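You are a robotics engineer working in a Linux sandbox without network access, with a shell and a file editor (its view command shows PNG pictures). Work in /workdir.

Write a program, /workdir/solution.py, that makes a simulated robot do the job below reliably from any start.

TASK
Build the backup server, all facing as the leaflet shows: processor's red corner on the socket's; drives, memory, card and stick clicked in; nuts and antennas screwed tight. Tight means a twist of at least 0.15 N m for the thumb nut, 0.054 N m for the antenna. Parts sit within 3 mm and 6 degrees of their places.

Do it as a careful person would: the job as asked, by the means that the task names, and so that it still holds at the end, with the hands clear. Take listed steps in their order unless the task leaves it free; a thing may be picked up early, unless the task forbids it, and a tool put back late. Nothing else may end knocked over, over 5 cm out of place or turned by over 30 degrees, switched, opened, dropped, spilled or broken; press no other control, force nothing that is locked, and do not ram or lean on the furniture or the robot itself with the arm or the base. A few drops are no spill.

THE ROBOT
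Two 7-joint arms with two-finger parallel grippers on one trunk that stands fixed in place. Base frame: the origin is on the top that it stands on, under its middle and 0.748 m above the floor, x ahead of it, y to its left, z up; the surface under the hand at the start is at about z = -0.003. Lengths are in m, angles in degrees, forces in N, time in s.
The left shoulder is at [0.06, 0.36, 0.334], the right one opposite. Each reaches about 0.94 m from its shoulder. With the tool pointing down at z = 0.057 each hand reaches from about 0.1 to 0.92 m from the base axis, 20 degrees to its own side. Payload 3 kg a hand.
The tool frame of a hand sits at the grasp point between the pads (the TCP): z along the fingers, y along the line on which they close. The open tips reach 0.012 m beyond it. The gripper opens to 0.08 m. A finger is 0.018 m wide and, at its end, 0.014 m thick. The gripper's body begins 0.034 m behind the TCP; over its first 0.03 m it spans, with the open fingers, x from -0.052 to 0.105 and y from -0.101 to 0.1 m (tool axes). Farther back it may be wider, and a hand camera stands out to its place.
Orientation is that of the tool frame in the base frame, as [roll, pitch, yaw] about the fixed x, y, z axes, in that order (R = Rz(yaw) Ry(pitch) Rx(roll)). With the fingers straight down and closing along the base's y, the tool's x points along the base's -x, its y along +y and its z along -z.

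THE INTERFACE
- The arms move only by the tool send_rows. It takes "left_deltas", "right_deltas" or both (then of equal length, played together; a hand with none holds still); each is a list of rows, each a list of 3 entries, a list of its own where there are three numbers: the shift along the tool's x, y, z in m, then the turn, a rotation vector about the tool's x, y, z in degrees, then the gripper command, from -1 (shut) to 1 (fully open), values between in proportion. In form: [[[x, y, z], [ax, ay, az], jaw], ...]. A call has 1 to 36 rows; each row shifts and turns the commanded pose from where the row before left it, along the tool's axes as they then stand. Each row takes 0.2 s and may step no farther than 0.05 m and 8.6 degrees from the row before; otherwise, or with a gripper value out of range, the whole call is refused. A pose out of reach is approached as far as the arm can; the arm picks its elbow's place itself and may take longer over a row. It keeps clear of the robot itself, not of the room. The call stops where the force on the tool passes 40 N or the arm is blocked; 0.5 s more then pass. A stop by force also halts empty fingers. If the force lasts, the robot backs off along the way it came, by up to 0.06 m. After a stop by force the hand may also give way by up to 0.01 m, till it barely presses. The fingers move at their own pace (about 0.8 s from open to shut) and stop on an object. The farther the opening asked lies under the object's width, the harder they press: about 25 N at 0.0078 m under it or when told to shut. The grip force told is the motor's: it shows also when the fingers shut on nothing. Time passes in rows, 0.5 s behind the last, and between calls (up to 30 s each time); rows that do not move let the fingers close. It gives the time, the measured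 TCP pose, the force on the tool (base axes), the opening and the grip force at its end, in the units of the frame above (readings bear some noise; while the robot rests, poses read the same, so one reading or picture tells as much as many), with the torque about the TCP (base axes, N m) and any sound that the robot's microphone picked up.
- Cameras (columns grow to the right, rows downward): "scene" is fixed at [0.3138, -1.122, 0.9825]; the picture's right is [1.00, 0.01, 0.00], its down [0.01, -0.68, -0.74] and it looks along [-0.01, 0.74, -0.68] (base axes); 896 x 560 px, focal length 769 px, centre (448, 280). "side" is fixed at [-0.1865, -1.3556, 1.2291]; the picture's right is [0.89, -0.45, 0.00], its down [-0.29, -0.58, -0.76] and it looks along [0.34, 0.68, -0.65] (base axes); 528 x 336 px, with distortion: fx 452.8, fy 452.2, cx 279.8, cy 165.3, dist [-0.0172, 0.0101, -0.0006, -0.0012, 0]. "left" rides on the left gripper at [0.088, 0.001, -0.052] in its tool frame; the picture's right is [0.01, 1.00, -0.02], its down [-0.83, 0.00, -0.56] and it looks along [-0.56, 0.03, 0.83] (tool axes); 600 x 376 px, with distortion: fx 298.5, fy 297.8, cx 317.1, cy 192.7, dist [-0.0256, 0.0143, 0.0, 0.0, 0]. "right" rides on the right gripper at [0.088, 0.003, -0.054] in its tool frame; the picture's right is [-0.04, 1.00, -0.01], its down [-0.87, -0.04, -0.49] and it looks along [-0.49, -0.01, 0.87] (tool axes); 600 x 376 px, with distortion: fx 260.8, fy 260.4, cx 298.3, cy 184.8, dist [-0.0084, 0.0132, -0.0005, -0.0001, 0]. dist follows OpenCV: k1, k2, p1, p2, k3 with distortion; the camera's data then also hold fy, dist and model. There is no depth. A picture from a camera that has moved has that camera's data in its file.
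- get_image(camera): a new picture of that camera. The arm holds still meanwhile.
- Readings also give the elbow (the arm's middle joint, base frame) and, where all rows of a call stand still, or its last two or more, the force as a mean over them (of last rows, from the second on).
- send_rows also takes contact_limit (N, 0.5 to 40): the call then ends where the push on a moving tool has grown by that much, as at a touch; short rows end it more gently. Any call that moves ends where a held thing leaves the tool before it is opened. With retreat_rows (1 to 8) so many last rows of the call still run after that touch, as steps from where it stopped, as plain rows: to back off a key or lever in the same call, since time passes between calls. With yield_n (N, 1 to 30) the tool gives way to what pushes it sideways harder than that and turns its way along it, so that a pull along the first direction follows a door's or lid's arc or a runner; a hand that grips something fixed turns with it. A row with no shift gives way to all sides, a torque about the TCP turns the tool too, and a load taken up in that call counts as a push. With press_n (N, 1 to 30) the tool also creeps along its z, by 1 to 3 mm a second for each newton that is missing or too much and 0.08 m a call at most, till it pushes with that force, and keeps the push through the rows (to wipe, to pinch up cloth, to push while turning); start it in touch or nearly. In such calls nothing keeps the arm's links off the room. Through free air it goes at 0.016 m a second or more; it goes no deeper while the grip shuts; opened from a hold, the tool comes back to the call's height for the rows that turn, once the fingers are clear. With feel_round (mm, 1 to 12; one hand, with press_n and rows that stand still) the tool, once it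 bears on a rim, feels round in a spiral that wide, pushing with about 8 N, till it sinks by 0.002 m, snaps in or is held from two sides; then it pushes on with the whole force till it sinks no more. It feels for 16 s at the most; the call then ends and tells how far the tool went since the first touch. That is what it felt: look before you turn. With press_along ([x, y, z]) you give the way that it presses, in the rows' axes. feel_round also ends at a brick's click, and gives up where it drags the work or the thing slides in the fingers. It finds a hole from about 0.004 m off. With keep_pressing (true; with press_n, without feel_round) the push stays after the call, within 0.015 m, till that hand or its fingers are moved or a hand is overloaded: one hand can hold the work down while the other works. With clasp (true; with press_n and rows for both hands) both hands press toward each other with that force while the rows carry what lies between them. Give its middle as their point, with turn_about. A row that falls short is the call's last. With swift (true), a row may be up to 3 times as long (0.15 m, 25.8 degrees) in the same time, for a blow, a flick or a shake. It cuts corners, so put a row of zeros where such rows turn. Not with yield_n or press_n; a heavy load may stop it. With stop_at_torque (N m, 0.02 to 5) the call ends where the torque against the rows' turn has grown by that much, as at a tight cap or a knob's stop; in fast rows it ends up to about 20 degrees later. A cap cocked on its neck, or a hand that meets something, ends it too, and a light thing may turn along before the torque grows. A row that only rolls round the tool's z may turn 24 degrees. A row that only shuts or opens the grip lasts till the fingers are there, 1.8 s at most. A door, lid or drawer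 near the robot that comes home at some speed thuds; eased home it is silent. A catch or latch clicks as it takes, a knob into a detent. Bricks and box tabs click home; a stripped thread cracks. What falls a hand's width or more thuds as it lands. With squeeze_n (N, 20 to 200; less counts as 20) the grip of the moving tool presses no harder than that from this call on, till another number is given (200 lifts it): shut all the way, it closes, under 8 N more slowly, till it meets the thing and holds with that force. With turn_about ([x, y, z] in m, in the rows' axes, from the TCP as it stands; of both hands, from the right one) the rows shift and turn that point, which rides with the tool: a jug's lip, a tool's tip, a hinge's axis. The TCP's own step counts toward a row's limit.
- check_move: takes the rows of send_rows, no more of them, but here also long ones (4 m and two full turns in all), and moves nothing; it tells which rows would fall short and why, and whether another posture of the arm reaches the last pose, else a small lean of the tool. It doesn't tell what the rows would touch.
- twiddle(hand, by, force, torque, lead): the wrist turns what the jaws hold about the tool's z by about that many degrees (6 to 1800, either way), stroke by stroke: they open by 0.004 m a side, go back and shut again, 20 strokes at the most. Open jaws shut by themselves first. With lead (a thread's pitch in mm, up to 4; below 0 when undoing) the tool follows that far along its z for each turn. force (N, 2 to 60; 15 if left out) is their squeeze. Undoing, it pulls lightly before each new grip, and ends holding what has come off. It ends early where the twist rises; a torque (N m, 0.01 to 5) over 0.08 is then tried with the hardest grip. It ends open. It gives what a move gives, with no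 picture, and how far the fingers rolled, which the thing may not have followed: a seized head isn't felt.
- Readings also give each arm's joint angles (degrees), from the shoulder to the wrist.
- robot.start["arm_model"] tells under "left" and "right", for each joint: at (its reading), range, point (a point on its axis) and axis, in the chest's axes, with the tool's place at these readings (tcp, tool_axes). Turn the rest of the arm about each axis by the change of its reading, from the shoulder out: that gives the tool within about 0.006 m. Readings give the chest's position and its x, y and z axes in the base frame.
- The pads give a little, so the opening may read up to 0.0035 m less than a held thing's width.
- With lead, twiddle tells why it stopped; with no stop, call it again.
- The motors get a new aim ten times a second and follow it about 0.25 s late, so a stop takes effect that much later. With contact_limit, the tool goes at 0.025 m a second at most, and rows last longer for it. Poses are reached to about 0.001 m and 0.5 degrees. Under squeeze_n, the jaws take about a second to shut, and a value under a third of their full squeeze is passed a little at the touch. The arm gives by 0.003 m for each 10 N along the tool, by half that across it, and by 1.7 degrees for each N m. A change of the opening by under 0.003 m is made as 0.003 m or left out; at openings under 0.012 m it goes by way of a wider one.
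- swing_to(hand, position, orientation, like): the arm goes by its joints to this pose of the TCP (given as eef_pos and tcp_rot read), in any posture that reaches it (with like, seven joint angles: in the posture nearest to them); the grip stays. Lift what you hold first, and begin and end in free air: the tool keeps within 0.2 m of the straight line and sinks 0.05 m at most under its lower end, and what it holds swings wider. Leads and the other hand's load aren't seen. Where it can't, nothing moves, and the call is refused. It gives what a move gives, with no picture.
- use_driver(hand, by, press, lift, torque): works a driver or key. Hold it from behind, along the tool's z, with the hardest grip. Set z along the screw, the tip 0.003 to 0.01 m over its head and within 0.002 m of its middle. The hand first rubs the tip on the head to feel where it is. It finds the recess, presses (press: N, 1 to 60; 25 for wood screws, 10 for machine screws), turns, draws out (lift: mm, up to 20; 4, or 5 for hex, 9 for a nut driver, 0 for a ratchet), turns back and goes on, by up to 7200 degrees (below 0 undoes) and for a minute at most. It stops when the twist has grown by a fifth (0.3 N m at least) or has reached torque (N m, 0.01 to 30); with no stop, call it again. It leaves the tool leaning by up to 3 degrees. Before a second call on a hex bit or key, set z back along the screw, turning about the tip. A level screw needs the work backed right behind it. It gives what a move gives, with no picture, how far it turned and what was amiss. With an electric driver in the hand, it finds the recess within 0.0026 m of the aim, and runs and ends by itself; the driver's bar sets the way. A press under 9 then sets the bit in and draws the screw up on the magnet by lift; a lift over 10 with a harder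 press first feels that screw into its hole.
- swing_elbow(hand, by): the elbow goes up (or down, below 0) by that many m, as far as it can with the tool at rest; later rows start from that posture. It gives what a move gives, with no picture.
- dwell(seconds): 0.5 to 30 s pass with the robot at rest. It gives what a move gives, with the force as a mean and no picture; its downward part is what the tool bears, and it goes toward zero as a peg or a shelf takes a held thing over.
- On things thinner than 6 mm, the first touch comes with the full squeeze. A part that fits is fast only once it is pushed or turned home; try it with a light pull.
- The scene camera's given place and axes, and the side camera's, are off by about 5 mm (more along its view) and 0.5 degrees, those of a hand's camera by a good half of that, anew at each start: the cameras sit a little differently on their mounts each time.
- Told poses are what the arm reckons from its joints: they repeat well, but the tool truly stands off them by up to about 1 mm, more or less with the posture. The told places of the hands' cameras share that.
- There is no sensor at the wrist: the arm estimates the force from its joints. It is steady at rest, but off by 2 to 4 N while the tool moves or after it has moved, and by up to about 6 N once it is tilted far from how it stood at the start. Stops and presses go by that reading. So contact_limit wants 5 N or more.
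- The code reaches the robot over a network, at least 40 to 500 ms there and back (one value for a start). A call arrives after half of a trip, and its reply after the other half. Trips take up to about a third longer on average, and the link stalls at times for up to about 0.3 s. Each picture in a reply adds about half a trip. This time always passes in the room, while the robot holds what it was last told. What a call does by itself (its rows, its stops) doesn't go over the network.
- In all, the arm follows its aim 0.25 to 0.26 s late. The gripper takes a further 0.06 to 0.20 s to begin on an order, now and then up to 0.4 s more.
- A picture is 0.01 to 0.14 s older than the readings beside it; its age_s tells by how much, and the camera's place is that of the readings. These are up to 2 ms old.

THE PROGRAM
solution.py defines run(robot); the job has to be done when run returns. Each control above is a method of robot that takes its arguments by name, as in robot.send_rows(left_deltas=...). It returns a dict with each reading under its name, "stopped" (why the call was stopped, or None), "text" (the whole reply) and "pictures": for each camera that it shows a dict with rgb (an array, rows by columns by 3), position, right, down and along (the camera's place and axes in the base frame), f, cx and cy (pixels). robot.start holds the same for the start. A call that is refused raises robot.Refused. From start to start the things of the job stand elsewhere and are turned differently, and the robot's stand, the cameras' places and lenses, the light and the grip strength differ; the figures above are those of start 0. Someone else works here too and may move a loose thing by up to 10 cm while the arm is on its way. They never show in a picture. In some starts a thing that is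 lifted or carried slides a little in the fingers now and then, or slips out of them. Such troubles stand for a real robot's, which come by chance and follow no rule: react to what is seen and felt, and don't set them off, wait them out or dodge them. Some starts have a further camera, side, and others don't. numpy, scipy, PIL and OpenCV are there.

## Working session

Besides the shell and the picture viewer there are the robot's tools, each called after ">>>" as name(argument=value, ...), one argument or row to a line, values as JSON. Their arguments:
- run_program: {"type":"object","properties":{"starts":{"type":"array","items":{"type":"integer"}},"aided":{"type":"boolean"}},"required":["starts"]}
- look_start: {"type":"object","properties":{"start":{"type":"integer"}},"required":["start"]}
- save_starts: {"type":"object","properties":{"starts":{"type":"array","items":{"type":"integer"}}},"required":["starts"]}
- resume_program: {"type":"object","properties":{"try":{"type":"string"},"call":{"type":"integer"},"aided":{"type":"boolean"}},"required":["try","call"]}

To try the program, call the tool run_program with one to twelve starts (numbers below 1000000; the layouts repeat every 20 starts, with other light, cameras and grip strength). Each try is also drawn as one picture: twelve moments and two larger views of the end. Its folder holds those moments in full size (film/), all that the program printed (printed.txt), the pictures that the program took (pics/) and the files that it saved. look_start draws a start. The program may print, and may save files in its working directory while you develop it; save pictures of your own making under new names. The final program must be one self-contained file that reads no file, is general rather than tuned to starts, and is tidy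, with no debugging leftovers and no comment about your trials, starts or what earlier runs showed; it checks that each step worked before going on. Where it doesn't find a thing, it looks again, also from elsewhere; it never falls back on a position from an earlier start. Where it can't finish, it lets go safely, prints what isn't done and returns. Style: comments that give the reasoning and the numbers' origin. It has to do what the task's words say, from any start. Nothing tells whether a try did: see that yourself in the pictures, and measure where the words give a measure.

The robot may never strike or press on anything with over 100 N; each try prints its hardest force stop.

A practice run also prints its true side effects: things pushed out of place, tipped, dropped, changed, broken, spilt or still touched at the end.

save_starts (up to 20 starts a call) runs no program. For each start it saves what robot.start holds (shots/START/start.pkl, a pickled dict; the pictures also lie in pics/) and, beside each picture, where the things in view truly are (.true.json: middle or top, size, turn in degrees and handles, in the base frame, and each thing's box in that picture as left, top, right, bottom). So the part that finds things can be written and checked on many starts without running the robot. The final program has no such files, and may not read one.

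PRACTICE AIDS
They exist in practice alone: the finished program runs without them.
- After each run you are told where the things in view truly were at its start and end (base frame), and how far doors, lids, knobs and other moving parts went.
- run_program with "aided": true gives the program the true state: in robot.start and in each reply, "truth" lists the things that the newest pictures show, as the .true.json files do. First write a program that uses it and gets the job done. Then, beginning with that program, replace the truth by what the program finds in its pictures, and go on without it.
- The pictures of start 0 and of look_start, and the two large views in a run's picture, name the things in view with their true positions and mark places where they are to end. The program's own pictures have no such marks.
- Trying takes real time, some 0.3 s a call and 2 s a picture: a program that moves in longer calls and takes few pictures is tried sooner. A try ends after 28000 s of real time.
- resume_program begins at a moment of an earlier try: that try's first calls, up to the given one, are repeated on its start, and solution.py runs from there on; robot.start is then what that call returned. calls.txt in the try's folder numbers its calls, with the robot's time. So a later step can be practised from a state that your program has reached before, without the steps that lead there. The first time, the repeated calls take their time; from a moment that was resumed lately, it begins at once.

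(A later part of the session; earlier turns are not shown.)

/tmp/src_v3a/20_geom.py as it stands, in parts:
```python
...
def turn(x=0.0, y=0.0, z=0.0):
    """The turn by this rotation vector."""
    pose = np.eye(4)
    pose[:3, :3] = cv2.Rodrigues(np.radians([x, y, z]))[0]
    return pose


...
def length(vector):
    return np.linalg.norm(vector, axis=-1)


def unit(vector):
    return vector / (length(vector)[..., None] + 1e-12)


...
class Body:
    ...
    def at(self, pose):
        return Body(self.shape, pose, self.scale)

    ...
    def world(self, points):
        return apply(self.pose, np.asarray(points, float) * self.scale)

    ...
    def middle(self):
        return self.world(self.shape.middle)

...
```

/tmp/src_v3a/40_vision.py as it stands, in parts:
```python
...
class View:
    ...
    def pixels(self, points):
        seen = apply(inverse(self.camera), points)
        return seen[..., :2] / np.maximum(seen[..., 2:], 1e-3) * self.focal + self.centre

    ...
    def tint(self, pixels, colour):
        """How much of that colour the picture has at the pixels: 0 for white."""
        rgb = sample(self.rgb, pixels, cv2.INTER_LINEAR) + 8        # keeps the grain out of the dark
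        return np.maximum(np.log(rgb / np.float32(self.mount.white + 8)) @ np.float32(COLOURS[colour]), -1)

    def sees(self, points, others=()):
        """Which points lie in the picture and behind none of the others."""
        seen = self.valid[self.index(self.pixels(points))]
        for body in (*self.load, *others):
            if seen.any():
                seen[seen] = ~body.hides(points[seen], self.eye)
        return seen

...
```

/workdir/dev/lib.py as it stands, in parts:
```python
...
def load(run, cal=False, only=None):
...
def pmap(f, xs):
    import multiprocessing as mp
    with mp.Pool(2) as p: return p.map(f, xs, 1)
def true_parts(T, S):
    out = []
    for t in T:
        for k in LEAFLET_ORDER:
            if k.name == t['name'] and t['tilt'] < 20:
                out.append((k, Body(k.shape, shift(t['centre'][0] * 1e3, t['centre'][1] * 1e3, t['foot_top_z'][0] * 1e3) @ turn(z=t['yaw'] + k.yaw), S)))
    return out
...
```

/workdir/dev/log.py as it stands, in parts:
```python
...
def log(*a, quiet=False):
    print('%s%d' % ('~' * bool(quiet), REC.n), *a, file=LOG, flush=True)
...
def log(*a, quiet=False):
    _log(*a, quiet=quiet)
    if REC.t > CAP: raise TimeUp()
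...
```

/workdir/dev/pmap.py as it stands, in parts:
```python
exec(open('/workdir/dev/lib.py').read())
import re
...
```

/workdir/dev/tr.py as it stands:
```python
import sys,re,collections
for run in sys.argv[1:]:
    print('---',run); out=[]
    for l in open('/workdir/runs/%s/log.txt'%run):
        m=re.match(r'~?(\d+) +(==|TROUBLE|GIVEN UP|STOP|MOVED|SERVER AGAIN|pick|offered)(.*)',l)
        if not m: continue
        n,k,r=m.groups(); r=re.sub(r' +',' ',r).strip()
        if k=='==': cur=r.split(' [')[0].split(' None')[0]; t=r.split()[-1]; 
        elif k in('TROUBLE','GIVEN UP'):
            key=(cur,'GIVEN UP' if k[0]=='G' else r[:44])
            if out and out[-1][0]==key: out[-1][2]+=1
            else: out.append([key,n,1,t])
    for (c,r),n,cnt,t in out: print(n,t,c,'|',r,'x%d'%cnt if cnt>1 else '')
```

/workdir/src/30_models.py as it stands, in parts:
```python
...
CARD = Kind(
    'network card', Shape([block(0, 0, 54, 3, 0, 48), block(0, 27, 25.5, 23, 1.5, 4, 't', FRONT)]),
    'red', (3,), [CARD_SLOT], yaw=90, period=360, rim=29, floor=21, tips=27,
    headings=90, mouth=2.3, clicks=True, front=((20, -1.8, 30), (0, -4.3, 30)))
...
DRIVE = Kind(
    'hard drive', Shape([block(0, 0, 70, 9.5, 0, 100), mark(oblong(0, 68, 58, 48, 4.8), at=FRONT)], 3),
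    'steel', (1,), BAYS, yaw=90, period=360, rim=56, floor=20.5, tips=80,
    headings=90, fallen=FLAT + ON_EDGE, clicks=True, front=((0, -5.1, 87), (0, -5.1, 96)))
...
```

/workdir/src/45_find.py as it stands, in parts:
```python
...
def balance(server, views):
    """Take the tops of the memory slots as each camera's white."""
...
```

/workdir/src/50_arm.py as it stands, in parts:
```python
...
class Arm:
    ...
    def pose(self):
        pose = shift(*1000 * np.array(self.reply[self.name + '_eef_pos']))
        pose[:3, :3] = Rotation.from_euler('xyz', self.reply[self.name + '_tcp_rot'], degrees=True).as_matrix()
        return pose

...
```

>>> run_program(
  starts=[65,66,68,71,76,79,60,72],
  aided=true,
)

```text
start 65: the program ran to its end; ended at 1633 s after 820 calls; force stops 0; side effects: none; picture: runs/027_start65/film.png
truly, at the start (base frame, m): backup server middle [0.335, -0.009, 0.028], turned 175.0 degrees; processor middle [0.307, 0.156, 0.009], turned -165.0 degrees; heat sink middle [0.384, 0.274, 0.011], turned -97.0 degrees; cooling fan middle [0.468, 0.265, 0.003], turned -97.0 degrees; hard drive middle [0.217, -0.336, 0.044], turned -4.0 degrees; hard drive middle [0.263, -0.339, 0.044], turned -4.0 degrees; hard drive middle [0.31, -0.342, 0.044], turned -4.0 degrees; hard drive middle [0.356, -0.345, 0.044], turned -4.0 degrees; memory module middle [0.25, 0.308, 0.013], turned 83.0 degrees; memory module middle [0.296, 0.299, 0.013], turned 92.0 degrees; network card middle [0.212, -0.452, 0.02], turned 176.0 degrees; boot stick middle [0.295, -0.439, 0.022], turned 76.0 degrees; thumb nut middle [0.362, 0.143, 0.005], turned 144.0 degrees; antenna middle [0.446, -0.349, 0.044], turned 127.0 degrees;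 thumb nut middle [0.385, 0.109, 0.005], turned -51.0 degrees; antenna middle [0.42, -0.442, 0.044], turned 176.0 degrees
truly, at the end (base frame, m): backup server middle [0.333, -0.01, 0.028], turned 175.0 degrees; processor middle [0.413, 0.017, 0.014], turned 175.0 degrees; heat sink middle [0.413, 0.017, 0.03], turned -5.0 degrees; cooling fan middle [0.413, 0.017, 0.048], turned -4.0 degrees; hard drive middle [0.302, -0.003, 0.057], turned 175.0 degrees; hard drive middle [0.276, -0.001, 0.057], turned 175.0 degrees; hard drive middle [0.25, 0.001, 0.057], turned 175.0 degrees; hard drive middle [0.224, 0.003, 0.057], turned 175.0 degrees; memory module middle [0.406, -0.066, 0.026], turned -5.0 degrees; memory module middle [0.409, -0.038, 0.025], turned -4.0 degrees; network card middle [0.34, -0.048, 0.033], turned 175.0 degrees; boot stick middle [0.268, 0.057, 0.035], turned -5.0 degrees; thumb nut middle [0.38, 0.02, 0.061], turned -135.0 degrees; antenna middle [0.22, -0.064, 0.065], turned -23.0 degrees; thumb nut middle [0.446, 0.015, 0.061], turned -5.0 degrees; antenna middle [0.295, -0.07, 0.065], turned 20.0 degrees
The server is built.

start 66: the program ran to its end; ended at 1883 s after 1007 calls; force stops 0; side effects: none; picture: runs/027_start66/film.png
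truly, at the start (base frame, m): backup server middle [0.297, 0.071, 0.04], turned 152.0 degrees; coin cell middle [0.235, 0.314, 0.017], turned -14.0 degrees; processor middle [0.31, 0.268, 0.018], turned -11.0 degrees; heat sink middle [0.391, 0.401, 0.021], turned -95.0 degrees; cooling fan middle [0.483, 0.393, 0.012], turned -95.0 degrees; hard drive middle [0.22, -0.206, 0.058], turned -2.0 degrees; hard drive middle [0.254, -0.209, 0.058], turned -5.0 degrees; hard drive middle [0.288, -0.21, 0.058], turned -6.0 degrees; hard drive middle [0.378, -0.204, 0.058], turned -6.0 degrees; memory module middle [0.259, 0.419, 0.023], turned 85.0 degrees; memory module middle [0.291, 0.418, 0.023], turned 87.0 degrees; network card middle [0.194, -0.332, 0.031], turned 175.0 degrees; boot stick middle [0.25, -0.336, 0.033], turned 82.0 degrees; thumb nut middle [0.35, 0.224, 0.015], turned -136.0 degrees; antenna middle [0.431, -0.235, 0.058], turned -85.0 degrees; thumb nut middle [0.44, 0.226, 0.015], turned 21.0 degrees
truly, at the end (base frame, m): backup server middle [0.296, 0.071, 0.04], turned 153.0 degrees; coin cell middle [0.331, 0.112, 0.03], turned -29.0 degrees; processor middle [0.389, 0.065, 0.024], turned 153.0 degrees; heat sink middle [0.389, 0.065, 0.042], turned -27.0 degrees; cooling fan middle [0.389, 0.065, 0.062], turned -27.0 degrees; hard drive middle [0.19, 0.129, 0.071], turned 153.0 degrees; hard drive middle [0.216, 0.116, 0.071], turned 153.0 degrees; hard drive middle [0.267, 0.09, 0.071], turned 153.0 degrees; hard drive middle [0.241, 0.103, 0.071], turned 153.0 degrees; memory module middle [0.347, -0.017, 0.036], turned -27.0 degrees; memory module middle [0.361, 0.01, 0.037], turned -27.0 degrees; network card middle [0.287, 0.029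, 0.045], turned 153.0 degrees; boot stick middle [0.258, 0.166, 0.047], turned -26.0 degrees; thumb nut middle [0.356, 0.082, 0.076], turned 21.0 degrees; antenna middle [0.159, 0.063, 0.08], turned 84.0 degrees; thumb nut middle [0.422, 0.048, 0.076], turned 157.0 degrees
The server is built.

start 68: the program ran to its end; ended at 546 s after 338 calls; force stops 0; side effects: server card is still touched; picture: runs/027_start68/film.png
truly, at the start (base frame, m): backup server middle [0.305, -0.149, 0.039], turned 178.0 degrees; coin cell middle [0.237, 0.131, 0.016], turned -14.0 degrees; processor middle [0.288, 0.094, 0.017], turned -5.0 degrees; heat sink middle [0.363, 0.229, 0.02], turned -92.0 degrees; cooling fan middle [0.457, 0.226, 0.011], turned -92.0 degrees; hard drive middle [0.253, -0.388, 0.057], turned 1.0 degrees; hard drive middle [0.289, -0.394, 0.057], turned 0.0 degrees; hard drive middle [0.357, -0.385, 0.057], turned 1.0 degrees; hard drive middle [0.409, -0.384, 0.057], turned 1.0 degrees; memory module middle [0.209, 0.238, 0.022], turned 73.0 degrees; memory module middle [0.28, 0.237, 0.022], turned -92.0 degrees; network card middle [0.27, -0.514, 0.03], turned -172.0 degrees; boot stick middle [0.326, -0.499, 0.032], turned 96.0 degrees; thumb nut middle [0.345, 0.107, 0.014], turned -53.0 degrees; antenna middle [0.485, -0.419, 0.057], turned -2.0 degrees; thumb nut middle [0.449, 0.066, 0.014], turned -34.0 degrees
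truly, at the end (base frame, m): backup server middle [0.304, -0.149, 0.039], turned 178.0 degrees; coin cell middle [0.237, 0.131, 0.016], turned -14.0 degrees; processor middle [0.392, -0.114, 0.024], turned 177.0 degrees; heat sink middle [0.363, 0.229, 0.02], turned -92.0 degrees; cooling fan middle [0.457, 0.226, 0.011], turned -92.0 degrees; hard drive middle [0.253, -0.388, 0.057], turned 1.0 degrees; hard drive middle [0.289, -0.394, 0.057], turned 0.0 degrees; hard drive middle [0.357, -0.385, 0.057], turned 1.0 degrees; hard drive middle [0.409, -0.384, 0.057], turned 1.0 degrees; memory module middle [0.389, -0.208, 0.036], turned -2.0 degrees; memory module middle [0.39, -0.177, 0.036], turned 178.0 degrees; network card middle [0.259, -0.685, 0.303], turned 30.0 degrees; boot stick middle [0.326, -0.499, 0.032], turned 96.0 degrees; thumb nut middle [0.345, 0.107, 0.014], turned -53.0 degrees; antenna middle [0.485, -0.419, 0.057], turned -2.0 degrees; thumb nut middle [0.448, 0.065, 0.014], turned -34.0 degrees
While leaving off: the hand fell short
While leaving off: it found no way there; nothing moved
While leaving off: the hand fell short
While leaving off: it found no way there; nothing moved
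While leaving off: the hand fell short
While leaving off: it found no way there; nothing moved
While leaving off: the hand fell short
While leaving off: it found no way there; nothing moved
Stopped: thumb nut: the hand fell short
While leaving off: the hand fell short
While leaving off: it found no way there; nothing moved
Not done: cooling fan, heat sink, hard drive, hard drive, hard drive, hard drive, network card, boot stick, antenna, antenna, thumb nut, thumb nut, coin cell

start 71: the program ran to its end; ended at 2239 s after 1096 calls; force stops 0; side effects: none; picture: runs/027_start71/film.png
truly, at the start (base frame, m): backup server middle [0.279, -0.097, 0.033], turned -26.0 degrees; coin cell middle [0.158, 0.16, 0.012], turned 11.0 degrees; processor middle [0.221, 0.136, 0.014], turned -163.0 degrees; heat sink middle [0.262, 0.269, 0.016], turned -80.0 degrees; cooling fan middle [0.345, 0.283, 0.008], turned -80.0 degrees; hard drive middle [0.203, -0.362, 0.049], turned 3.0 degrees; hard drive middle [0.244, -0.362, 0.049], turned 7.0 degrees; hard drive middle [0.317, -0.35, 0.049], turned 6.0 degrees; hard drive middle [0.384, -0.341, 0.049], turned 10.0 degrees; memory module middle [0.119, 0.245, 0.018], turned 88.0 degrees; memory module middle [0.198, 0.261, 0.018], turned 103.0 degrees; network card middle [0.24, -0.476, 0.025], turned -174.0 degrees; boot stick middle [0.314, -0.457, 0.027], turned -84.0 degrees; thumb nut middle [0.28, 0.148, 0.01], turned -75.0 degrees; antenna middle [0.418, -0.359, 0.049], turned 155.0 degrees; thumb nut middle [0.291, 0.109, 0.01], turned 148.0 degrees
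truly, at the end (base frame, m): backup server middle [0.278, -0.094, 0.033], turned -27.0 degrees; coin cell middle [0.247, -0.131, 0.024], turned -27.0 degrees; processor middle [0.194, -0.089, 0.019], turned -27.0 degrees; heat sink middle [0.194, -0.089, 0.035], turned -27.0 degrees; cooling fan middle [0.192, -0.089, 0.053], turned 152.0 degrees; hard drive middle [0.304, -0.112, 0.061], turned 153.0 degrees; hard drive middle [0.328, -0.124, 0.062], turned -27.0 degrees; hard drive middle [0.351, -0.136, 0.062], turned -27.0 degrees; hard drive middle [0.374, -0.148, 0.062], turned -27.0 degrees; memory module middle [0.232, -0.014, 0.031], turned 153.0 degrees; memory module middle [0.219, -0.039, 0.031], turned 153.0 degrees; network card middle [0.286, -0.056, 0.038], turned -28.0 degrees; boot stick middle [0.313, -0.181, 0.04], turned -27.0 degrees; thumb nut middle [0.223, -0.104, 0.067], turned 10.0 degrees; antenna middle [0.337, -0.053, 0.07], turned -42.0 degrees; thumb nut middle [0.163, -0.073, 0.066], turned -79.0 degrees
The server is built.

start 76: the program ran to its end; ended at 2419 s after 1130 calls; force stops 7, the hardest at 198 N; side effects: server drive1 is still touched; picture: runs/027_start76/film.png
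truly, at the start (base frame, m): backup server middle [0.268, -0.037, 0.03], turned -12.0 degrees; coin cell middle [0.286, 0.222, 0.009], turned -173.0 degrees; processor middle [0.325, 0.184, 0.01], turned -5.0 degrees; heat sink middle [0.398, 0.307, 0.012], turned -95.0 degrees; cooling fan middle [0.484, 0.3, 0.005], turned -95.0 degrees; hard drive middle [0.224, -0.301, 0.047], turned -5.0 degrees; hard drive middle [0.272, -0.304, 0.047], turned -5.0 degrees; hard drive middle [0.301, -0.299, 0.047], turned -7.0 degrees; hard drive middle [0.352, -0.293, 0.047], turned -2.0 degrees; memory module middle [0.258, 0.333, 0.014], turned 72.0 degrees; memory module middle [0.343, 0.312, 0.014], turned 82.0 degrees; network card middle [0.217, -0.42, 0.022], turned 175.0 degrees; boot stick middle [0.304, -0.421, 0.024], turned 90.0 degrees; thumb nut middle [0.39, 0.147, 0.007], turned -104.0 degrees; antenna middle [0.415, -0.33, 0.047], turned -77.0 degrees; thumb nut middle [0.501, 0.171, 0.007], turned 66.0 degrees
truly, at the end (base frame, m): backup server middle [0.25, -0.06, 0.03], turned -8.0 degrees; coin cell middle [0.233, -0.106, 0.021], turned 173.0 degrees; processor middle [0.167, -0.084, 0.016], turned -7.0 degrees; heat sink middle [0.167, -0.085, 0.032], turned 173.0 degrees; cooling fan middle [0.167, -0.084, 0.051], turned 173.0 degrees; hard drive middle [0.282, -0.068, 0.059], turned -8.0 degrees; hard drive middle [0.309, -0.071, 0.088], turned 172.0 degrees; hard drive middle [0.301, -0.299, 0.047], turned -7.0 degrees; hard drive middle [0.352, -0.294, 0.047], turned -2.0 degrees; memory module middle [0.178, 0.002, 0.027], turned -8.0 degrees; memory module middle [0.174, -0.027, 0.027], turned -8.0 degrees; network card middle [0.245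, -0.021, 0.036], turned -8.0 degrees; boot stick middle [0.314, -0.132, 0.036], turned 172.0 degrees; thumb nut middle [0.201, -0.088, 0.064], turned -171.0 degrees; antenna middle [0.293, 0.0, 0.068], turned 152.0 degrees; thumb nut middle [0.133, -0.079, 0.064], turned -100.0 degrees
TIME UP

start 79: the program ran to its end; ended at 2185 s after 1262 calls; force stops 0; side effects: none; picture: runs/027_start79/film.png
truly, at the start (base frame, m): backup server middle [0.312, -0.113, 0.035], turned -68.0 degrees; coin cell middle [0.243, 0.174, 0.013], turned -10.0 degrees; processor middle [0.324, 0.142, 0.015], turned 5.0 degrees; heat sink middle [0.386, 0.275, 0.017], turned -88.0 degrees; cooling fan middle [0.474, 0.279, 0.009], turned -88.0 degrees; hard drive middle [0.265, -0.356, 0.052], turned -5.0 degrees; hard drive middle [0.333, -0.348, 0.052], turned 2.0 degrees; hard drive middle [0.382, -0.346, 0.052], turned 2.0 degrees; hard drive middle [0.43, -0.344, 0.052], turned 2.0 degrees; memory module middle [0.246, 0.267, 0.019], turned 99.0 degrees; memory module middle [0.292, 0.26, 0.019], turned 93.0 degrees; network card middle [0.292, -0.471, 0.027], turned -178.0 degrees; boot stick middle [0.363, -0.45, 0.029], turned -97.0 degrees; thumb nut middle [0.544, 0.149, 0.005], turned -96.0 degrees; antenna middle [0.519, -0.329, 0.052], turned -63.0 degrees; thumb nut middle [0.498, 0.118, 0.011], turned 179.0 degrees
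truly, at the end (base frame, m): 
Not done: coin cell

start 60: the program ran to its end; ended at 1882 s after 1170 calls; force stops 0; side effects: none; picture: runs/027_start60/film.png
truly, at the start (base frame, m): backup server middle [0.343, -0.105, 0.038], turned -2.0 degrees; processor middle [0.28, 0.126, 0.017], turned -172.0 degrees; heat sink middle [0.328, 0.266, 0.019], turned -84.0 degrees; cooling fan middle [0.42, 0.276, 0.011], turned -84.0 degrees; hard drive middle [0.265, -0.365, 0.056], turned -174.0 degrees; hard drive middle [0.315, -0.359, 0.056], turned -174.0 degrees; hard drive middle [0.366, -0.354, 0.056], turned -174.0 degrees; hard drive middle [0.417, -0.348, 0.056], turned -174.0 degrees; memory module middle [0.196, 0.256, 0.021], turned 96.0 degrees; memory module middle [0.246, 0.262, 0.021], turned 96.0 degrees; network card middle [0.282, -0.491, 0.029], turned -174.0 degrees; boot stick middle [0.362, -0.488, 0.031], turned -95.0 degrees; thumb nut middle [0.405, 0.116, 0.013], turned 134.0 degrees; antenna middle [0.494, -0.35, 0.056], turned -174.0 degrees; thumb nut middle [0.471, 0.162, 0.013], turned 70.0 degrees; antenna middle [0.504, -0.441, 0.056], turned -174.0 degrees
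truly, at the end (base frame, m): backup server middle [0.342, -0.106, 0.038], turned -2.0 degrees; processor middle [0.256, -0.14, 0.023], turned -2.0 degrees; heat sink middle [0.256, -0.141, 0.04], turned -2.0 degrees; cooling fan middle [0.257, -0.14, 0.061], turned 178.0 degrees; hard drive middle [0.376, -0.112, 0.069], turned -1.0 degrees; hard drive middle [0.405, -0.112, 0.069], turned -2.0 degrees; hard drive middle [0.434, -0.113, 0.069], turned -2.0 degrees; hard drive middle [0.462, -0.114, 0.069], turned -2.0 degrees; memory module middle [0.259, -0.049, 0.036], turned -2.0 degrees; memory module middle [0.258, -0.079, 0.035], turned -2.0 degrees; network card middle [0.332, -0.065, 0.043], turned -2.0 degrees; boot stick middle [0.417, -0.176, 0.045], turned 178.0 degrees; thumb nut middle [0.293, -0.142, 0.075], turned 90.0 degrees; antenna middle [0.381, -0.038, 0.079], turned 87.0 degrees; thumb nut middle [0.219, -0.139, 0.075], turned -18.0 degrees; antenna middle [0.462, -0.041, 0.079], turned 125.0 degrees
Not done: network card

start 72: the program ran to its end; ended at 2402 s after 1094 calls; force stops 0; side effects: the hand isn't clear of server nut1; picture: runs/027_start72/film.png
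truly, at the start (base frame, m): backup server middle [0.325, 0.099, 0.041], turned 18.0 degrees; coin cell middle [0.248, 0.42, 0.018], turned -9.0 degrees; processor middle [0.313, 0.35, 0.02], turned 179.0 degrees; heat sink middle [0.404, 0.478, 0.022], turned -98.0 degrees; cooling fan middle [0.496, 0.465, 0.014], turned -98.0 degrees; hard drive middle [0.215, -0.127, 0.06], turned -6.0 degrees; hard drive middle [0.266, -0.133, 0.06], turned -6.0 degrees; hard drive middle [0.317, -0.138, 0.06], turned -6.0 degrees; hard drive middle [0.344, -0.149, 0.06], turned 0.0 degrees; memory module middle [0.252, 0.505, 0.024], turned 77.0 degrees; memory module middle [0.31, 0.5, 0.024], turned 93.0 degrees; network card middle [0.203, -0.255, 0.033], turned 174.0 degrees; boot stick middle [0.259, -0.27, 0.035], turned -88.0 degrees; thumb nut middle [0.379, 0.304, 0.016], turned 99.0 degrees; antenna middle [0.426, -0.171, 0.06], turned 165.0 degrees; thumb nut middle [0.485, 0.3, 0.016], turned -20.0 degrees
truly, at the end (base frame, m): backup server middle [0.325, 0.099, 0.041], turned 18.0 degrees; coin cell middle [0.33, 0.045, 0.032], turned -162.0 degrees; processor middle [0.275, 0.084, 0.031], turned 45.0 degrees; heat sink middle [0.254, 0.036, 0.044], turned -161.0 degrees; cooling fan middle [0.255, 0.038, 0.068], turned -161.0 degrees; hard drive middle [0.215, -0.127, 0.06], turned -6.0 degrees; hard drive middle [0.266, -0.133, 0.06], turned -6.0 degrees; hard drive middle [0.317, -0.138, 0.06], turned -6.0 degrees; hard drive middle [0.344, -0.149, 0.06], turned 0.0 degrees; memory module middle [0.226, 0.126, 0.039], turned 18.0 degrees; memory module middle [0.236, 0.096, 0.038], turned 18.0 degrees; network card middle [0.301, 0.135, 0.047],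 turned 19.0 degrees; boot stick middle [0.259, -0.27, 0.035], turned -88.0 degrees; thumb nut middle [0.29, 0.049, 0.08], turned -155.0 degrees; antenna middle [0.426, -0.171, 0.06], turned 165.0 degrees; thumb nut middle [0.22, 0.026, 0.085], turned 18.0 degrees
TIME UP
```

```bash
cd /workdir; cp -r src /tmp/src_v4; python3 dev/tr.py $(cd runs; ls -d 027_*) | awk '/^---/{n=0} n++<13'
```

```text
--- 027_start60
138 112s processor | it is not home 
297 371s network card | it is not home x7
505 621s network card | GIVEN UP 
--- 027_start65
--- 027_start66
821 1541s boot stick | the hand fell short 
--- 027_start68
219 329s network card | the hand fell short 
223 356s network card | it found no way there; nothing moved 
225 356s network card | the hand fell short 
228 364s network card | it found no way there; nothing moved x4
234 370s network card | GIVEN UP 
238 380s coin cell | it found no way there; nothing moved 
240 380s coin cell | the hand fell short x6
255 380s coin cell | GIVEN UP 
260 422s heat sink | it found no way there; nothing moved 
262 422s heat sink | the hand fell short x6
277 422s heat sink | GIVEN UP 
282 464s cooling fan | it found no way there; nothing moved 
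--- 027_start71
187 249s memory module | it is not home 
858 1718s hard drive | it is not home 
998 2018s hard drive | the server is not where it was x3
--- 027_start72
120 160s processor | stopped in row 26 (right hand): the held thi 
142 248s processor | no hand gets at it x6
147 321s processor | GIVEN UP 
295 589s heat sink | stopped in row 4 (left hand): the held thing 
331 629s heat sink | stopped in row 5 (left hand): the held thing 
387 683s heat sink | it is not home x5
535 969s heat sink | GIVEN UP 
814 1278s thumb nut | the jaws are shut, and hold nothing x2
968 1879s thumb nut | the grip shut on nothing 
1043 2091s thumb nut | the jaws are shut, and hold nothing 
--- 027_start76
308 607s cooling fan | stopped in row 18 (left hand): the held thin 
497 879s thumb nut | stopped in row 8 (left hand): the force on t 
560 1002s thumb nut | the force on the tool passed its limit at 46 
587 1141s thumb nut | the force on the tool passed its limit at 80 
612 1186s thumb nut | the force on the tool passed its limit at 87 
679 1342s thumb nut | the force on the tool passed its limit at 19 
707 1420s thumb nut | the force on the tool passed its limit at 70 
732 1465s thumb nut | the force on the tool passed its limit at 55 
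1014 2173s hard drive | stopped in row 4 (left hand): the held thing 
1073 2203s hard drive | its place stays in doubt 
--- 027_start79
227 319s network card | it found no way there; nothing moved x2
291 413s coin cell | stopped in row 21 (left hand): the held thin 
329 450s coin cell | stopped in row 9 (left hand): the held thing 
394 490s coin cell | the server is not where it was 
399 580s coin cell | the hand fell short 
422 599s coin cell | stopped in row 24 (left hand): the held thin 
462 626s coin cell | the fingers did not close on it 
509 691s coin cell | the fingers met something 
509 691s coin cell | GIVEN UP 
550 779s heat sink | the server is not where it was 
707 1018s thumb nut | the fingers met something 
```

```bash
cd /workdir && cat > dev/l.sh <<'E'
#!/bin/bash
# RUN a b [width]
sed 's/np.float64//g;s/array//g;s/  */ /g;s/\[ /[/g;s/ \]/]/g' /workdir/runs/$1/log.txt | awk -v a=$2 -v b=$3 '{n=$1; sub("~","",n)} n+0>=a && n+0<=b' | grep -v "^~.* \(server\|option\|twiddle\)" | cut -c1-${4:-150}
E
chmod +x dev/l.sh; dev/l.sh 027_start60 60 175; dev/l.sh 027_start60 250 335
```

```text
100 server [343.1 -105.9 -3.7 -0. 0. -1.5] 1.0224361236367465 18 leaflet [549.3 -99.1 -1.9 0. 0. 7.]
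~100 found cooling fan 0.62 1 (([0.57, 0.62]), ([419.9, 275.7, 4.1, 0. , 0. , 96.2]), '[0.3 -0.1 0.7] y0 t0')
~100 found heat sink 0.68 1 (([0.45, 0.68]), ([328.5, 265.7, 4.8, 0. , 0. , 96.2]), '[0.3 0.5 -0.1] y0 t0')
~100 found memory module 0.52 0 (([0.55, 0.52]), ([246.6, 261.8, 4.2, 0. , 0. , 96.3]), '[0.3 0.6 0.4] y0 t0')
~100 found memory module 0.5 0 (([0.62, 0.5]), ([195.9, 256.2, 4.2, 0. , 0. , 96.3]), '[-0.2 -0.1 0.5] y0 t0')
~100 found hard drive 0.59 1 (([0.91, 0.59]), ([315.2, -360. , 5.1, 0. , 0. , -83.8]), '[-1. -0.1 -0.2] y0 t0')
~100 found hard drive 0.59 1 (([0.78, 0.59]), ([264.5, -365.7, 5. , 0. , 0. , -83.8]), '[-0.6 0.6 -0.1] y0 t0')
~100 found hard drive 0.59 1 (([0.91, 0.59]), ([366. , -354.2, 5.4, 0. , 0. , -83.8]), '[-0.2 0. -0.5] y0 t0')
~100 found hard drive 0.58 1 (([0.78, 0.58]), ([416.7, -348.6, 5.2, 0. , 0. , -83.7]), '[-0.6 0.3 -0.3] y0 t0')
~100 found network card 0.54 0 (([0.38, 0.54]), ([282.2, -492.3, 4.9, 0. , 0. , -84.]), '[-1.3 1.2 -0.4] y0 t1')
~100 found boot stick 0.54 0 (([0.86, 0.54]), ([361.5, -488.2, 5.2, 0. , 0. , 86.4]), '[0.2 -0.5 -0.5] y-1 t0')
~100 found antenna 0.63 1 (([0.73, 0.63]), ([494. , -350.3, 4.3, 0. , 0. , 0.1]), '[-0. 0.3 0.6] y0 t0')
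~100 found antenna 0.58 1 (([0.69, 0.58]), ([504.1, -441.8, 4.4, 0. , 0. , 83.6]), '[90.1 20.3 0.5] y0 t0')
~100 found processor 0.49 0 (([0.56, 0.49]), ([280.8, 125.3, 13.6, -0. , -0. , -173.6]), '[0.7 -0.8 0.8] y2 t0')
~100 found thumb nut 0.56 1 (([0.6 , 0.56]), ([404.7, 115.5, 4.3, 0. , 0. , 124.1]), '[0.3 -0.5 0.6] y0 t0')
~100 found thumb nut 0.54 0 (([0.58, 0.54]), ([470.9, 161.4, 4.4, 0. , 0. , 89.5]), '[0.6 -0.1 0.4] y0 t0')
~100 found coin cell 0.51 0 (([0.54, 0.51]), ([216.5, 163.6, 4.1, 0. , 0. , 86.4]), '[0.4 0.5 0.7] y2 t0')
100 == processor [281. 125. 16.] 112s
~100 untwist [-4. 54. 73. 107. -56. 68. -144.]
~108 located 2 [0.5 -0.5 0.7 0. 0. 1.1] 0.58 0.27 0 [0.2 -0.3 0.1] y0 t0 [1.31, 0.01, 0.0, 0.0]
~111 pre 0.56 [0.2 -0.3 0.1] y0 t0
~113 width 37.1 38.5 35.6 [-1.8 -0.5 3.2]
~114 untwist [-24. 19. 54. 163. -51. 16. -93.]
128 entered 5 [0.4 -0.1 0.2] [0. -0.2 -0.3] [-0.9 0.2 -2.5]
~129 pushed 1 ((0.5), 11) [-0.2 4.] [0.1 -0.1 0.5 0. 0.1 0.1] 
138 seated [-0.8 -0.3 0.5] 9.2 0.56 true [-0.1 0.3 0.4] y-1 t0
138 TROUBLE it is not home
141 == processor [256. -141. 23.] 200s
~141 untwist [-67. -14. 138. 132. 8. 36. -16.]
141 option (125, (0.7)) right w 36 lean 7 along 0
~152 located 2 [-0.3 0.5 -0.1 6.4 6.7 0.2] 0.64 0.4 0 [0.7 0.4 0.1] y0 t0 [1.23, -0.01, 0.0, 0.0]
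~155 pre 0.55 [0.7 0.4 0.1] y0 t0
~157 width 35.3 35.5 36.5 [1.4 -1.9 0.7]
172 entered 5 [-0. 0.3 -1.5] [-0.2 0.1 -1.7] [-0.6 0.2 -2.]
~175 pushed 3 ((-0.7), 0) ((-0.8), 7) ((-0.8), 7) [0.2 -3.1] [0.4 0.2 -0.8 0.1 -0. 0.] 
251 pushed 9 ((3.2), 18) ((2.7), 20) ((1.5), 19) [-0.9 -1.] [-0.1 0. 1.5 0.3 -0.2 0.2] snap
254 == network card [281. -492. 29.] 371s
~254 untwist [-18. -7. 81. 166. 40. 14. -64.]
254 option (78, (15.9)) right w 6 lean 25 along 0
~262 located 2 [-1.1 0.5 -0.1 0. 0. 0.3] 0.67 0.27 0 [-0.2 0.7 -0.4] y0 t1 [1.28, 0.22]
~265 pre 0.62 [-0.2 0.7 -0.4] y0 t1
~267 width 4.9 5.5 35.6 [0.9 -2. 0.]
278 entered 3 [0.4 -0.7 -1.1] [0.5 -0.8 -1.2] [0.4 -1. -1.3]
288 pushed 10 ((4.2), 19) ((2.1), 16) ((1.5), 17) [0.2 -1.9] [0.1 -0.3 1.5 0.1 -0. 0.1] snap
297 seated [1.4 0.1 0.9] 5.5 0.66 true [1.3 -1.8 1.7] y-1 t5
297 TROUBLE it is not home
300 == network card [333. -65. 43.] 435s
~300 untwist [-57. 33. 98. 152. -49. 46. -86.]
~309 width 54.9 55.0 35.7 [1.5 0.4 0.]
324 pushed 15 ((-0.3), 33) ((-0.3), 33) ((-0.3), 33) [-0.2 -4.1] [0.1 -0.5 -0.3 -0.2 0.2 0.1] 
333 seated [1.6 0.2 -0.] 5.9 0.71 true [1.2 -1.9 0.8] y-1 t5
333 TROUBLE it is not home
```

```bash
cd /workdir && cat > dev/hp.py <<'E'
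import sys,pickle,numpy as np
from scipy.spatial.transform import Rotation as R
run,nm,a,b=sys.argv[1],sys.argv[2],int(sys.argv[3]),int(sys.argv[4])
f=open('/workdir/runs/%s/rec.pk'%run,'rb'); n=-1; last=None
F=lambda v,d=0:' '.join(('%.'+str(d)+'f')%x for x in v)
while n<b:
    name,kw,r=pickle.load(f)
    if not isinstance(r,dict): continue
    n+=1
    if n<a or 'left_eef_pos' not in r: continue
    h=kw.get('hand') or ('left' if 'left_deltas' in kw else 'right'); p=np.array(r[h+'_eef_pos'])*1e3; M=R.from_euler('xyz',r[h+'_tcp_rot'],degrees=True).as_matrix()
    t=min([t for t in r.get('truth') or [] if nm in t['name']],key=lambda t:np.linalg.norm(np.array(t['centre'])*1e3-p),default=None)
    s=(r['stopped'] or '').split('): ')[-1][:46]; s='T' if 'as was asked' in (r['stopped'] or '') else s
    print(n,h[0],name[:2],F(p),'|',F(r[h+'_force']),'| w%.1f'%(r[h+'_gripper_width']*1e3),'|',t and F((np.array(t['centre'])*1e3-p)@M)+' t%d'%t['tilt'],s,r.get('heard') or '')
E
python3 dev/hp.py 027_start60 card 267 290
```

```text
267 r se 281 -492 47 | 1 -2 0 | w4.9 | -7 1 16 t1  
268 r se 282 -492 72 | 2 -2 -1 | w4.9 | -7 0 16 t2  
269 r se 333 -64 193 | 2 -2 1 | w4.9 | -7 1 17 t2  
271 r se 333 -65 84 | 1 -1 0 | w4.9 | -7 1 16 t2  
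273 r se 333 -65 78 | 0 -2 -1 | w4.9 | -7 1 16 t2  
274 r se 334 -64 67 | 2 0 5 | w4.9 | -8 -0 16 t1  
275 r se 333 -65 71 | 1 -1 -1 | w4.9 | -7 1 15 t1  
276 r se 334 -64 67 | 3 -1 5 | w4.9 | -8 1 16 t1  
277 r se 334 -64 72 | 1 -2 -1 | w4.9 | -7 1 16 t1  
278 r se 334 -64 67 | 1 -2 5 | w4.9 | -8 0 16 t1  
279 r se 334 -64 64 | 2 -2 -1 | w4.9 | -7 0 16 t2 T 
280 r se 334 -64 64 | 2 1 2 | w4.9 | -7 0 16 t2  
281 r se 334 -64 64 | 2 -1 6 | w4.9 | -7 0 16 t2  
282 r se 334 -64 64 | 2 -1 5 | w4.9 | -7 0 16 t2  
283 r se 334 -64 64 | 1 -2 9 | w4.9 | -7 0 16 t2  
284 r se 334 -64 64 | 1 -3 13 | w4.9 | -7 0 16 t2  
285 r se 334 -64 64 | 0 -4 16 | w4.9 | -7 0 16 t2  
286 r se 335 -64 64 | -0 -4 19 | w4.9 | -8 1 16 t2  
287 r se 335 -64 62 | -0 -4 16 | w4.9 | -8 1 16 t2  
288 r se 334 -64 61 | 0 -2 17 | w4.9 | -8 0 16 t2  snap
289 r se 334 -64 61 | 3 1 -1 | w4.9 | -8 0 16 t2  
290 r se 334 -65 61 | 2 -2 -1 | w10.9 | -9 -1 15 t5  
```

```bash
cd /workdir && for r in runs/027_*; do echo -n "$r "; awk '/ == /{k=$3} / option /{o=$0} / pre /{n=split(o,a," "); if (k ~ /memory|network|hard|boot/) printf "%s:w%s/%s ", substr(k,1,1), a[n-4], a[n-2]}' $r/log.txt; echo; done | cut -c10-; dev/l.sh 027_start71 140 200 | cut -c1-120
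```

```text
start60 m:w70/15 m:w70/5 n:w6/25 b:w8/0 h:w72/5 h:w72/0 h:w72/5 h:w72/0 
start65 m:w64/5 m:w64/0 n:w5/50 b:w7/60 h:w65/20 h:w65/5 h:w65/0 h:w65/0 
start66 m:w70/35 m:w70/25 h:w72/15 h:w72/10 h:w56/25 b:w18/10 h:w72/0 h:w72/0 
start68 m:w71/10 m:w71/0 n:w6/10 
start71 m:w3/20 m:w64/20 n:w5/45 b:w7/25 h:w66/40 h:w66/10 h:w66/0 h:w66/0 h:w66/0 
start72 m:w70/30 m:w70/10 n:w6/15 
start76 m:w65/5 m:w65/0 n:w5/55 b:w7/45 h:w67/15 h:w67/0 h:w67/0 
start79 m:w66/5 m:w66/0 n:w6/30 n:w6/30 b:w7/5 h:w68/5 h:w68/0 h:w68/0 h:w68/0 
140 option (171, (11.6)) right w 3 lean 20 along -16
~148 located 2 [-0.9 -0.2 -0.6 0. 0. -0.3] 0.62 0.27 0 [0.4 -0.8 0.] y0 t0 
~151 pre 0.51 [0.4 -0.8 0.] y0 t0
~153 width 2.2 3.0 23.6 [-0.5 -1.5 0.8]
~160 entered 1 [0.1 -0.6 -1.5]
178 pushed 18 ((-0.1), 32) ((-0.1), 32) ((-0.1), 33) [-2.6 -2.8] [-1.8 -0.1 -0.1 -0.2 -0.1 0.2] 
187 seated [0.8 -0.3 1.8] 3.7 0.71 true [-0.9 -0.5 1.5] y1 t4
187 TROUBLE it is not home
190 == memory module [231. -18. 30.] 327s
```

```bash
cd /workdir && dev/l.sh 027_start71 800 875 | cut -c1-130; dev/l.sh 027_start71 975 1050 | grep -v "^~" | cut -c1-130; grep -h "located" runs/027_*/log.txt | sed 's/np.float64//g' | grep -o "\[[-0-9.]*, [-0-9.]*\]$" | tr -d ' ' | tr '\n' ' '
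```

```text
800 == hard drive [203. -362. 50.] 1718s
800 option (82, (7.7)) left w 66 lean 40 along 0
811 located 2 [1.8 -0.4 -0.6 -0. 0. 179.7] 0.7 0.27 0 [1.8 -0.7 -0.8] y-179 t0 [0.21, 0.22]
811 option (78, (7.3)) left w 66 lean 40 along 0
~819 located 2 [1.6 -0.4 0. -0. 0. 0.1] 0.67 0.27 0 [0.1 -0.3 -0.8] y-180 t0 [0.22, 0.22]
~822 pre 0.57 [0.1 -0.3 -0.8] y-180 t0
~824 width 65.0 65.5 23.6 [-1.4 3.1 -0.5]
827 server 1 [-2. 0.8 -0.5 -0. -0. 0.] 0.6
~831 entered 1 [0. -1.2 -3.9]
849 pushed 17 ((0.4), 35) ((0.4), 35) ((0.4), 35) [0.4 2.4] [0.1 0.2 0.4 -0.6 -0.2 -0.2] 
~858 seated [-0.4 0.2 0.6] 0.1 0.78 true [-0.8 -0.6 -0.1] y-180 t0
858 TROUBLE it is not home
861 == hard drive [304. -111. 62.] 1826s
~861 untwist [-22. 14. 89. 145. -94. 37. 18.]
~875 width 65.5 65.5 24.5 [-0.7 0.5 -1.7]
978 server 1 [0.3 -4.1 -0.1 0. 0. -0.] 0.44
980 server 2 [-0. 0.4 -0. -0. -0. 0.] 0.31
998 SERVER AGAIN [277.7 -93.9 -4.5 -0. 0. -27.2] [(0.32), (0.31)]
998 TROUBLE the server is not where it was
999 == hard drive [372. -89. 237.] 2095s
1001 server 1 [-0.2 -3.6 -0.4 -0. -0. 0.1] 0.43
1003 server 2 [0. 3.7 -0.1 0. 0. -0.] 0.35
1021 SERVER AGAIN [277.8 -93.9 -4.5 0. 0. -27.2] [(0.32), (0.32)]
1021 TROUBLE the server is not where it was
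1026 == hard drive [384. -340. 50.] 2135s
1042 server 1 [-0. -3.5 -0.4 0. 0. -0.] 0.43
1044 server 2 [-0.1 0.3 0. 0. 0. 0.1] 0.33
[1.28,0.22] [0.22,0.01] [0.22,-0.05] [0.61,0.22] [0.87,0.22] [0.22,0.22] [0.67,0.22] [0.99,0.22] [0.68,0.22] [0.65,0.22] [0.93,0.22] [0.75,0.22] [0.22,0.02] [0.83,0.22] [0.22,-0.0] [1.37,0.22] [1.03,0.05] [0.21,0.22] [0.22,0.22] [0.63,0.22] [0.55,0.22] [0.22,0.02] [0.22,0.01] [0.22,0.02] [0.22,0.22] [1.07,0.22] [1.0,0.22] [0.17,0.22] [0.22,0.25] [0.18,0.22] [0.22,0.27] [0.17,0.22] [0.22,0.26] [0.13,0.22] [0.22,0.19] [1.35,0.22] [1.26,0.22] [0.22,-0.02] [0.22,-0.02] [0.83,0.22] [0.59,0.22] 
```

```bash
cd /workdir && grep -n "^def \|^    return" dev/lib.py | cut -c1-140; cat > v/t.py <<'E'
exec(open('/workdir/dev/lib.py').read())
def one(s):
    run='/workdir/runs/027_start%d'%s
    views,mounts,T=load(run,cal=True); B=load.server; out=[]
    for v in views:
        parts=true_parts(v.truth or [],B.scale)
        for k,b in parts:
            if k in(DRIVE,CARD) and b.middle[2]<70 and length((b.middle-B.middle)[:2])>150:
                for flip in (0,180):
                    bb=b.at(b.pose@turn(z=flip)); pts=bb.world(k.front); c=unit(v.eye-pts[0])@bb.pose[:3,1]
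                    if c<-0.1 and v.sees(pts,[o for _,o in parts]).all():
                        px=v.pixels(pts[None]); out.append((s,k.name,flip,v.tint(px,'red')[0]@[1,-1],-c,length(px[0,0]-px[0,1]),v.file,px[0]))
    return out
R=sum(pmap(one,(60,65,66,71,72,76,79)),[]); pickle.dump(R,open('/workdir/v/face.pk','wb'))
for nm in('hard drive','network card'):
  for lo,hi in((0,1.5),(1.5,2.5),(2.5,4),(4,7),(7,99)):
    print(nm,lo,hi,*[(len(x),np.percentile(x,[2,20,50,80,98]).round(2)) for f in(0,180) for x in [[r[3] for r in R if r[1]==nm and r[2]==f and lo<=r[5]<hi]] if x])
bad=sorted([r for r in R if r[1]=='hard drive' and r[5]>3 and (r[3]<.35 if r[2]==0 else r[3]>.12)],key=lambda r:-r[5])[:14]+[r for r in R if r[1]=='hard drive' and r[5]>9 and r[2]==0][::15][:4]
ims=[]
for r in bad:
    im=cv2.copyMakeBorder(cv2.imread(r[6]),50,50,50,50,0); x,y=r[7][0].astype(int); c=cv2.resize(im[y+10:y+90,x+10:x+90],(160,160))
    for p in r[7]: cv2.circle(c,tuple(((p-(x,y)+40)*2).astype(int).tolist()),2,(0,255,0),-1)
    cv2.putText(c,'%d %d %.2f'%(r[0],r[2],r[3]),(2,12),0,.45,(0,255,255)); ims.append(c)
ims+=[ims[0]*0]*(-len(ims)%6); cv2.imwrite('/workdir/v/a.png',np.vstack([np.hstack(ims[i:i+6]) for i in range(0,len(ims),6)]))
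E
python3 v/t.py | sed 's/array//g'
```

```text
6:def records(run):
17:    return out
18:def load(run, cal=False, only=None):
32:    return [v for v in views if only is None or v.n in only], mounts, list(truth.values())
33:def survey_run(s): return [r for r in glob.glob('/workdir/runs/00[789]_start%d' % s)][0]
34:def draw(view, bodies, sc=2, crop=None, others=(), gamma=0.6):
40:    return np.ascontiguousarray(im[::-1, ::-1])
41:def sheet(name, ims, cols):
45:def pmap(f, xs):
48:def true_parts(T, S):
54:    return out
55:def six(T): return np.r_[T[:3, 3], rotvec(T)].round(1)
56:def log(*a, quiet=False): print(*a)
57:def true_error(*a): return ''
hard drive 0 1.5 (1, ([0.18, 0.18, 0.18, 0.18, 0.18]))
hard drive 1.5 2.5 (7, ([0.15, 0.18, 0.24, 0.35, 0.41])) (2, ([0.14, 0.15, 0.16, 0.18, 0.19]))
hard drive 2.5 4 (34, ([0.14, 0.23, 0.3 , 0.4 , 0.55])) (21, ([-0.  ,  0.03,  0.07,  0.11,  0.17]))
hard drive 4 7 (75, ([0.16, 0.29, 0.4 , 0.52, 0.66])) (38, ([-0.02,  0.02,  0.04,  0.1 ,  0.2 ]))
hard drive 7 99 (166, ([0.12, 0.34, 0.59, 0.9 , 1.05])) (118, ([-0.03, -0.  ,  0.02,  0.05,  0.14]))
network card 0 1.5
network card 1.5 2.5
network card 2.5 4
network card 4 7
network card 7 99 (7, ([0.18, 0.56, 1.02, 1.27, 1.29])) (58, ([-0.08, -0.01,  0.03,  0.1 ,  0.21]))
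```

View /workdir/v/a.png

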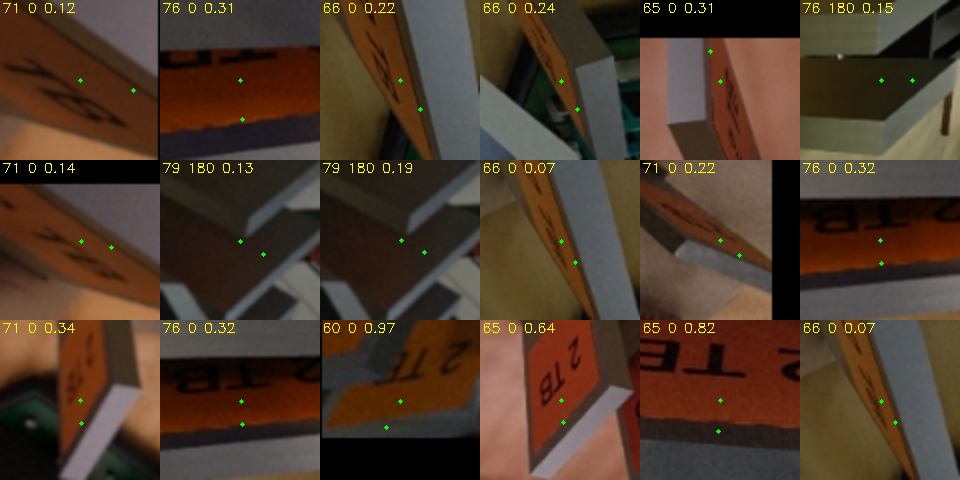

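```bash
cd /workdir && cat > dev/t_face.py <<'E'
exec(open('/workdir/dev/lib.py').read())
P={DRIVE:([(x,-5.1,z) for x in(-22,0,22) for z in(55,80,87)],[(x,0,100.3) for x in(-25,0,25)]),
   CARD:([(x,-1.8,z) for x in(-20,20) for z in(24,34,43)],[(x,-4.3,z) for x in(-7,7) for z in(24,33)])}
def one(run):
    views,mounts,T=load(run,cal=True); B=load.server; out=[]; s=run.split('start')[1]
    if not any(m.white is not None and np.ptp(m.white)>0 for m in mounts.values()): balance(B,views[:26])
    for v in views:
        parts=true_parts(v.truth or [],B.scale)
        for k,b in parts:
            if k in P and b.middle[2]<70 and length((b.middle-B.middle)[:2])>150:
                for flip in (0,180):
                    bb=b.at(b.pose@turn(z=flip)); c=unit(v.eye-bb.middle)@bb.pose[:3,1]
                    oth=[o for _,o in parts if o is not b]+[bb]
                    ts=[v.tint(v.pixels(p[None]),'red')[0,v.sees(p,oth)] for p in map(bb.world,P[k])]
                    if c<-0.1 and min(map(len,ts))>1: out.append((s,k.name,flip,np.median(ts[0]),np.median(ts[1]),-c*280/length(v.eye-b.middle)))
    return out
R=sum(pmap(one,sorted(glob.glob('/workdir/runs/02[07]_*'))),[]); pickle.dump(R,open('/workdir/v/face.pk','wb'))
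for nm in('hard drive','network card'):
 for w in (0,.5,1):
  for lo,hi in((0,.25),(.25,.5),(.5,99)):
    if nm[0]=='h' or w==1: print(nm[0],w,lo,*[(len(x),np.percentile(x,[0,5,50,95,100]).round(2)) for f in(0,180) for x in [[r[3]-w*r[4] for r in R if r[1]==nm and r[2]==f and lo<=r[5]<hi]] if x])
E
python3 dev/t_face.py | sed 's/array//g'
```

```text
h 0 0 (360, ([0.4 , 0.51, 0.83, 1.03, 1.31])) (212, ([0.17, 0.21, 0.28, 0.39, 0.45]))
h 0 0.25 (231, ([0.46, 0.7 , 0.97, 1.14, 1.44])) (137, ([0.12, 0.22, 0.29, 0.38, 0.43]))
h 0 0.5 (128, ([0.72, 0.89, 1.07, 1.22, 1.28])) (62, ([0.14, 0.19, 0.29, 0.47, 0.59]))
h 0.5 0 (360, ([0.41, 0.53, 0.85, 1.06, 1.35])) (212, ([0.16, 0.21, 0.29, 0.41, 0.47]))
h 0.5 0.25 (231, ([0.48, 0.73, 1.  , 1.17, 1.49])) (137, ([0.13, 0.23, 0.32, 0.41, 0.46]))
h 0.5 0.5 (128, ([0.74, 0.92, 1.09, 1.25, 1.33])) (62, ([0.19, 0.21, 0.31, 0.48, 0.62]))
h 1 0 (360, ([0.42, 0.54, 0.86, 1.09, 1.39])) (212, ([0.13, 0.21, 0.31, 0.43, 0.51]))
h 1 0.25 (231, ([0.51, 0.75, 1.02, 1.2 , 1.54])) (137, ([0.14, 0.25, 0.35, 0.43, 0.48]))
h 1 0.5 (128, ([0.77, 0.95, 1.11, 1.3 , 1.39])) (62, ([0.23, 0.24, 0.35, 0.5 , 0.66]))
n 1 0 (6, ([0.48, 0.49, 0.6 , 0.65, 0.65])) (53, ([-0.2 , -0.07, -0.  ,  0.17,  0.25]))
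n 1 0.25 (2, ([0.91, 0.91, 0.93, 0.94, 0.94])) (48, ([-0.04, -0.03,  0.02,  0.07,  0.19]))
n 1 0.5 (6, ([1.04, 1.07, 1.18, 1.24, 1.25])) (10, ([-0.02, -0.02,  0.04,  0.09,  0.1 ]))
```

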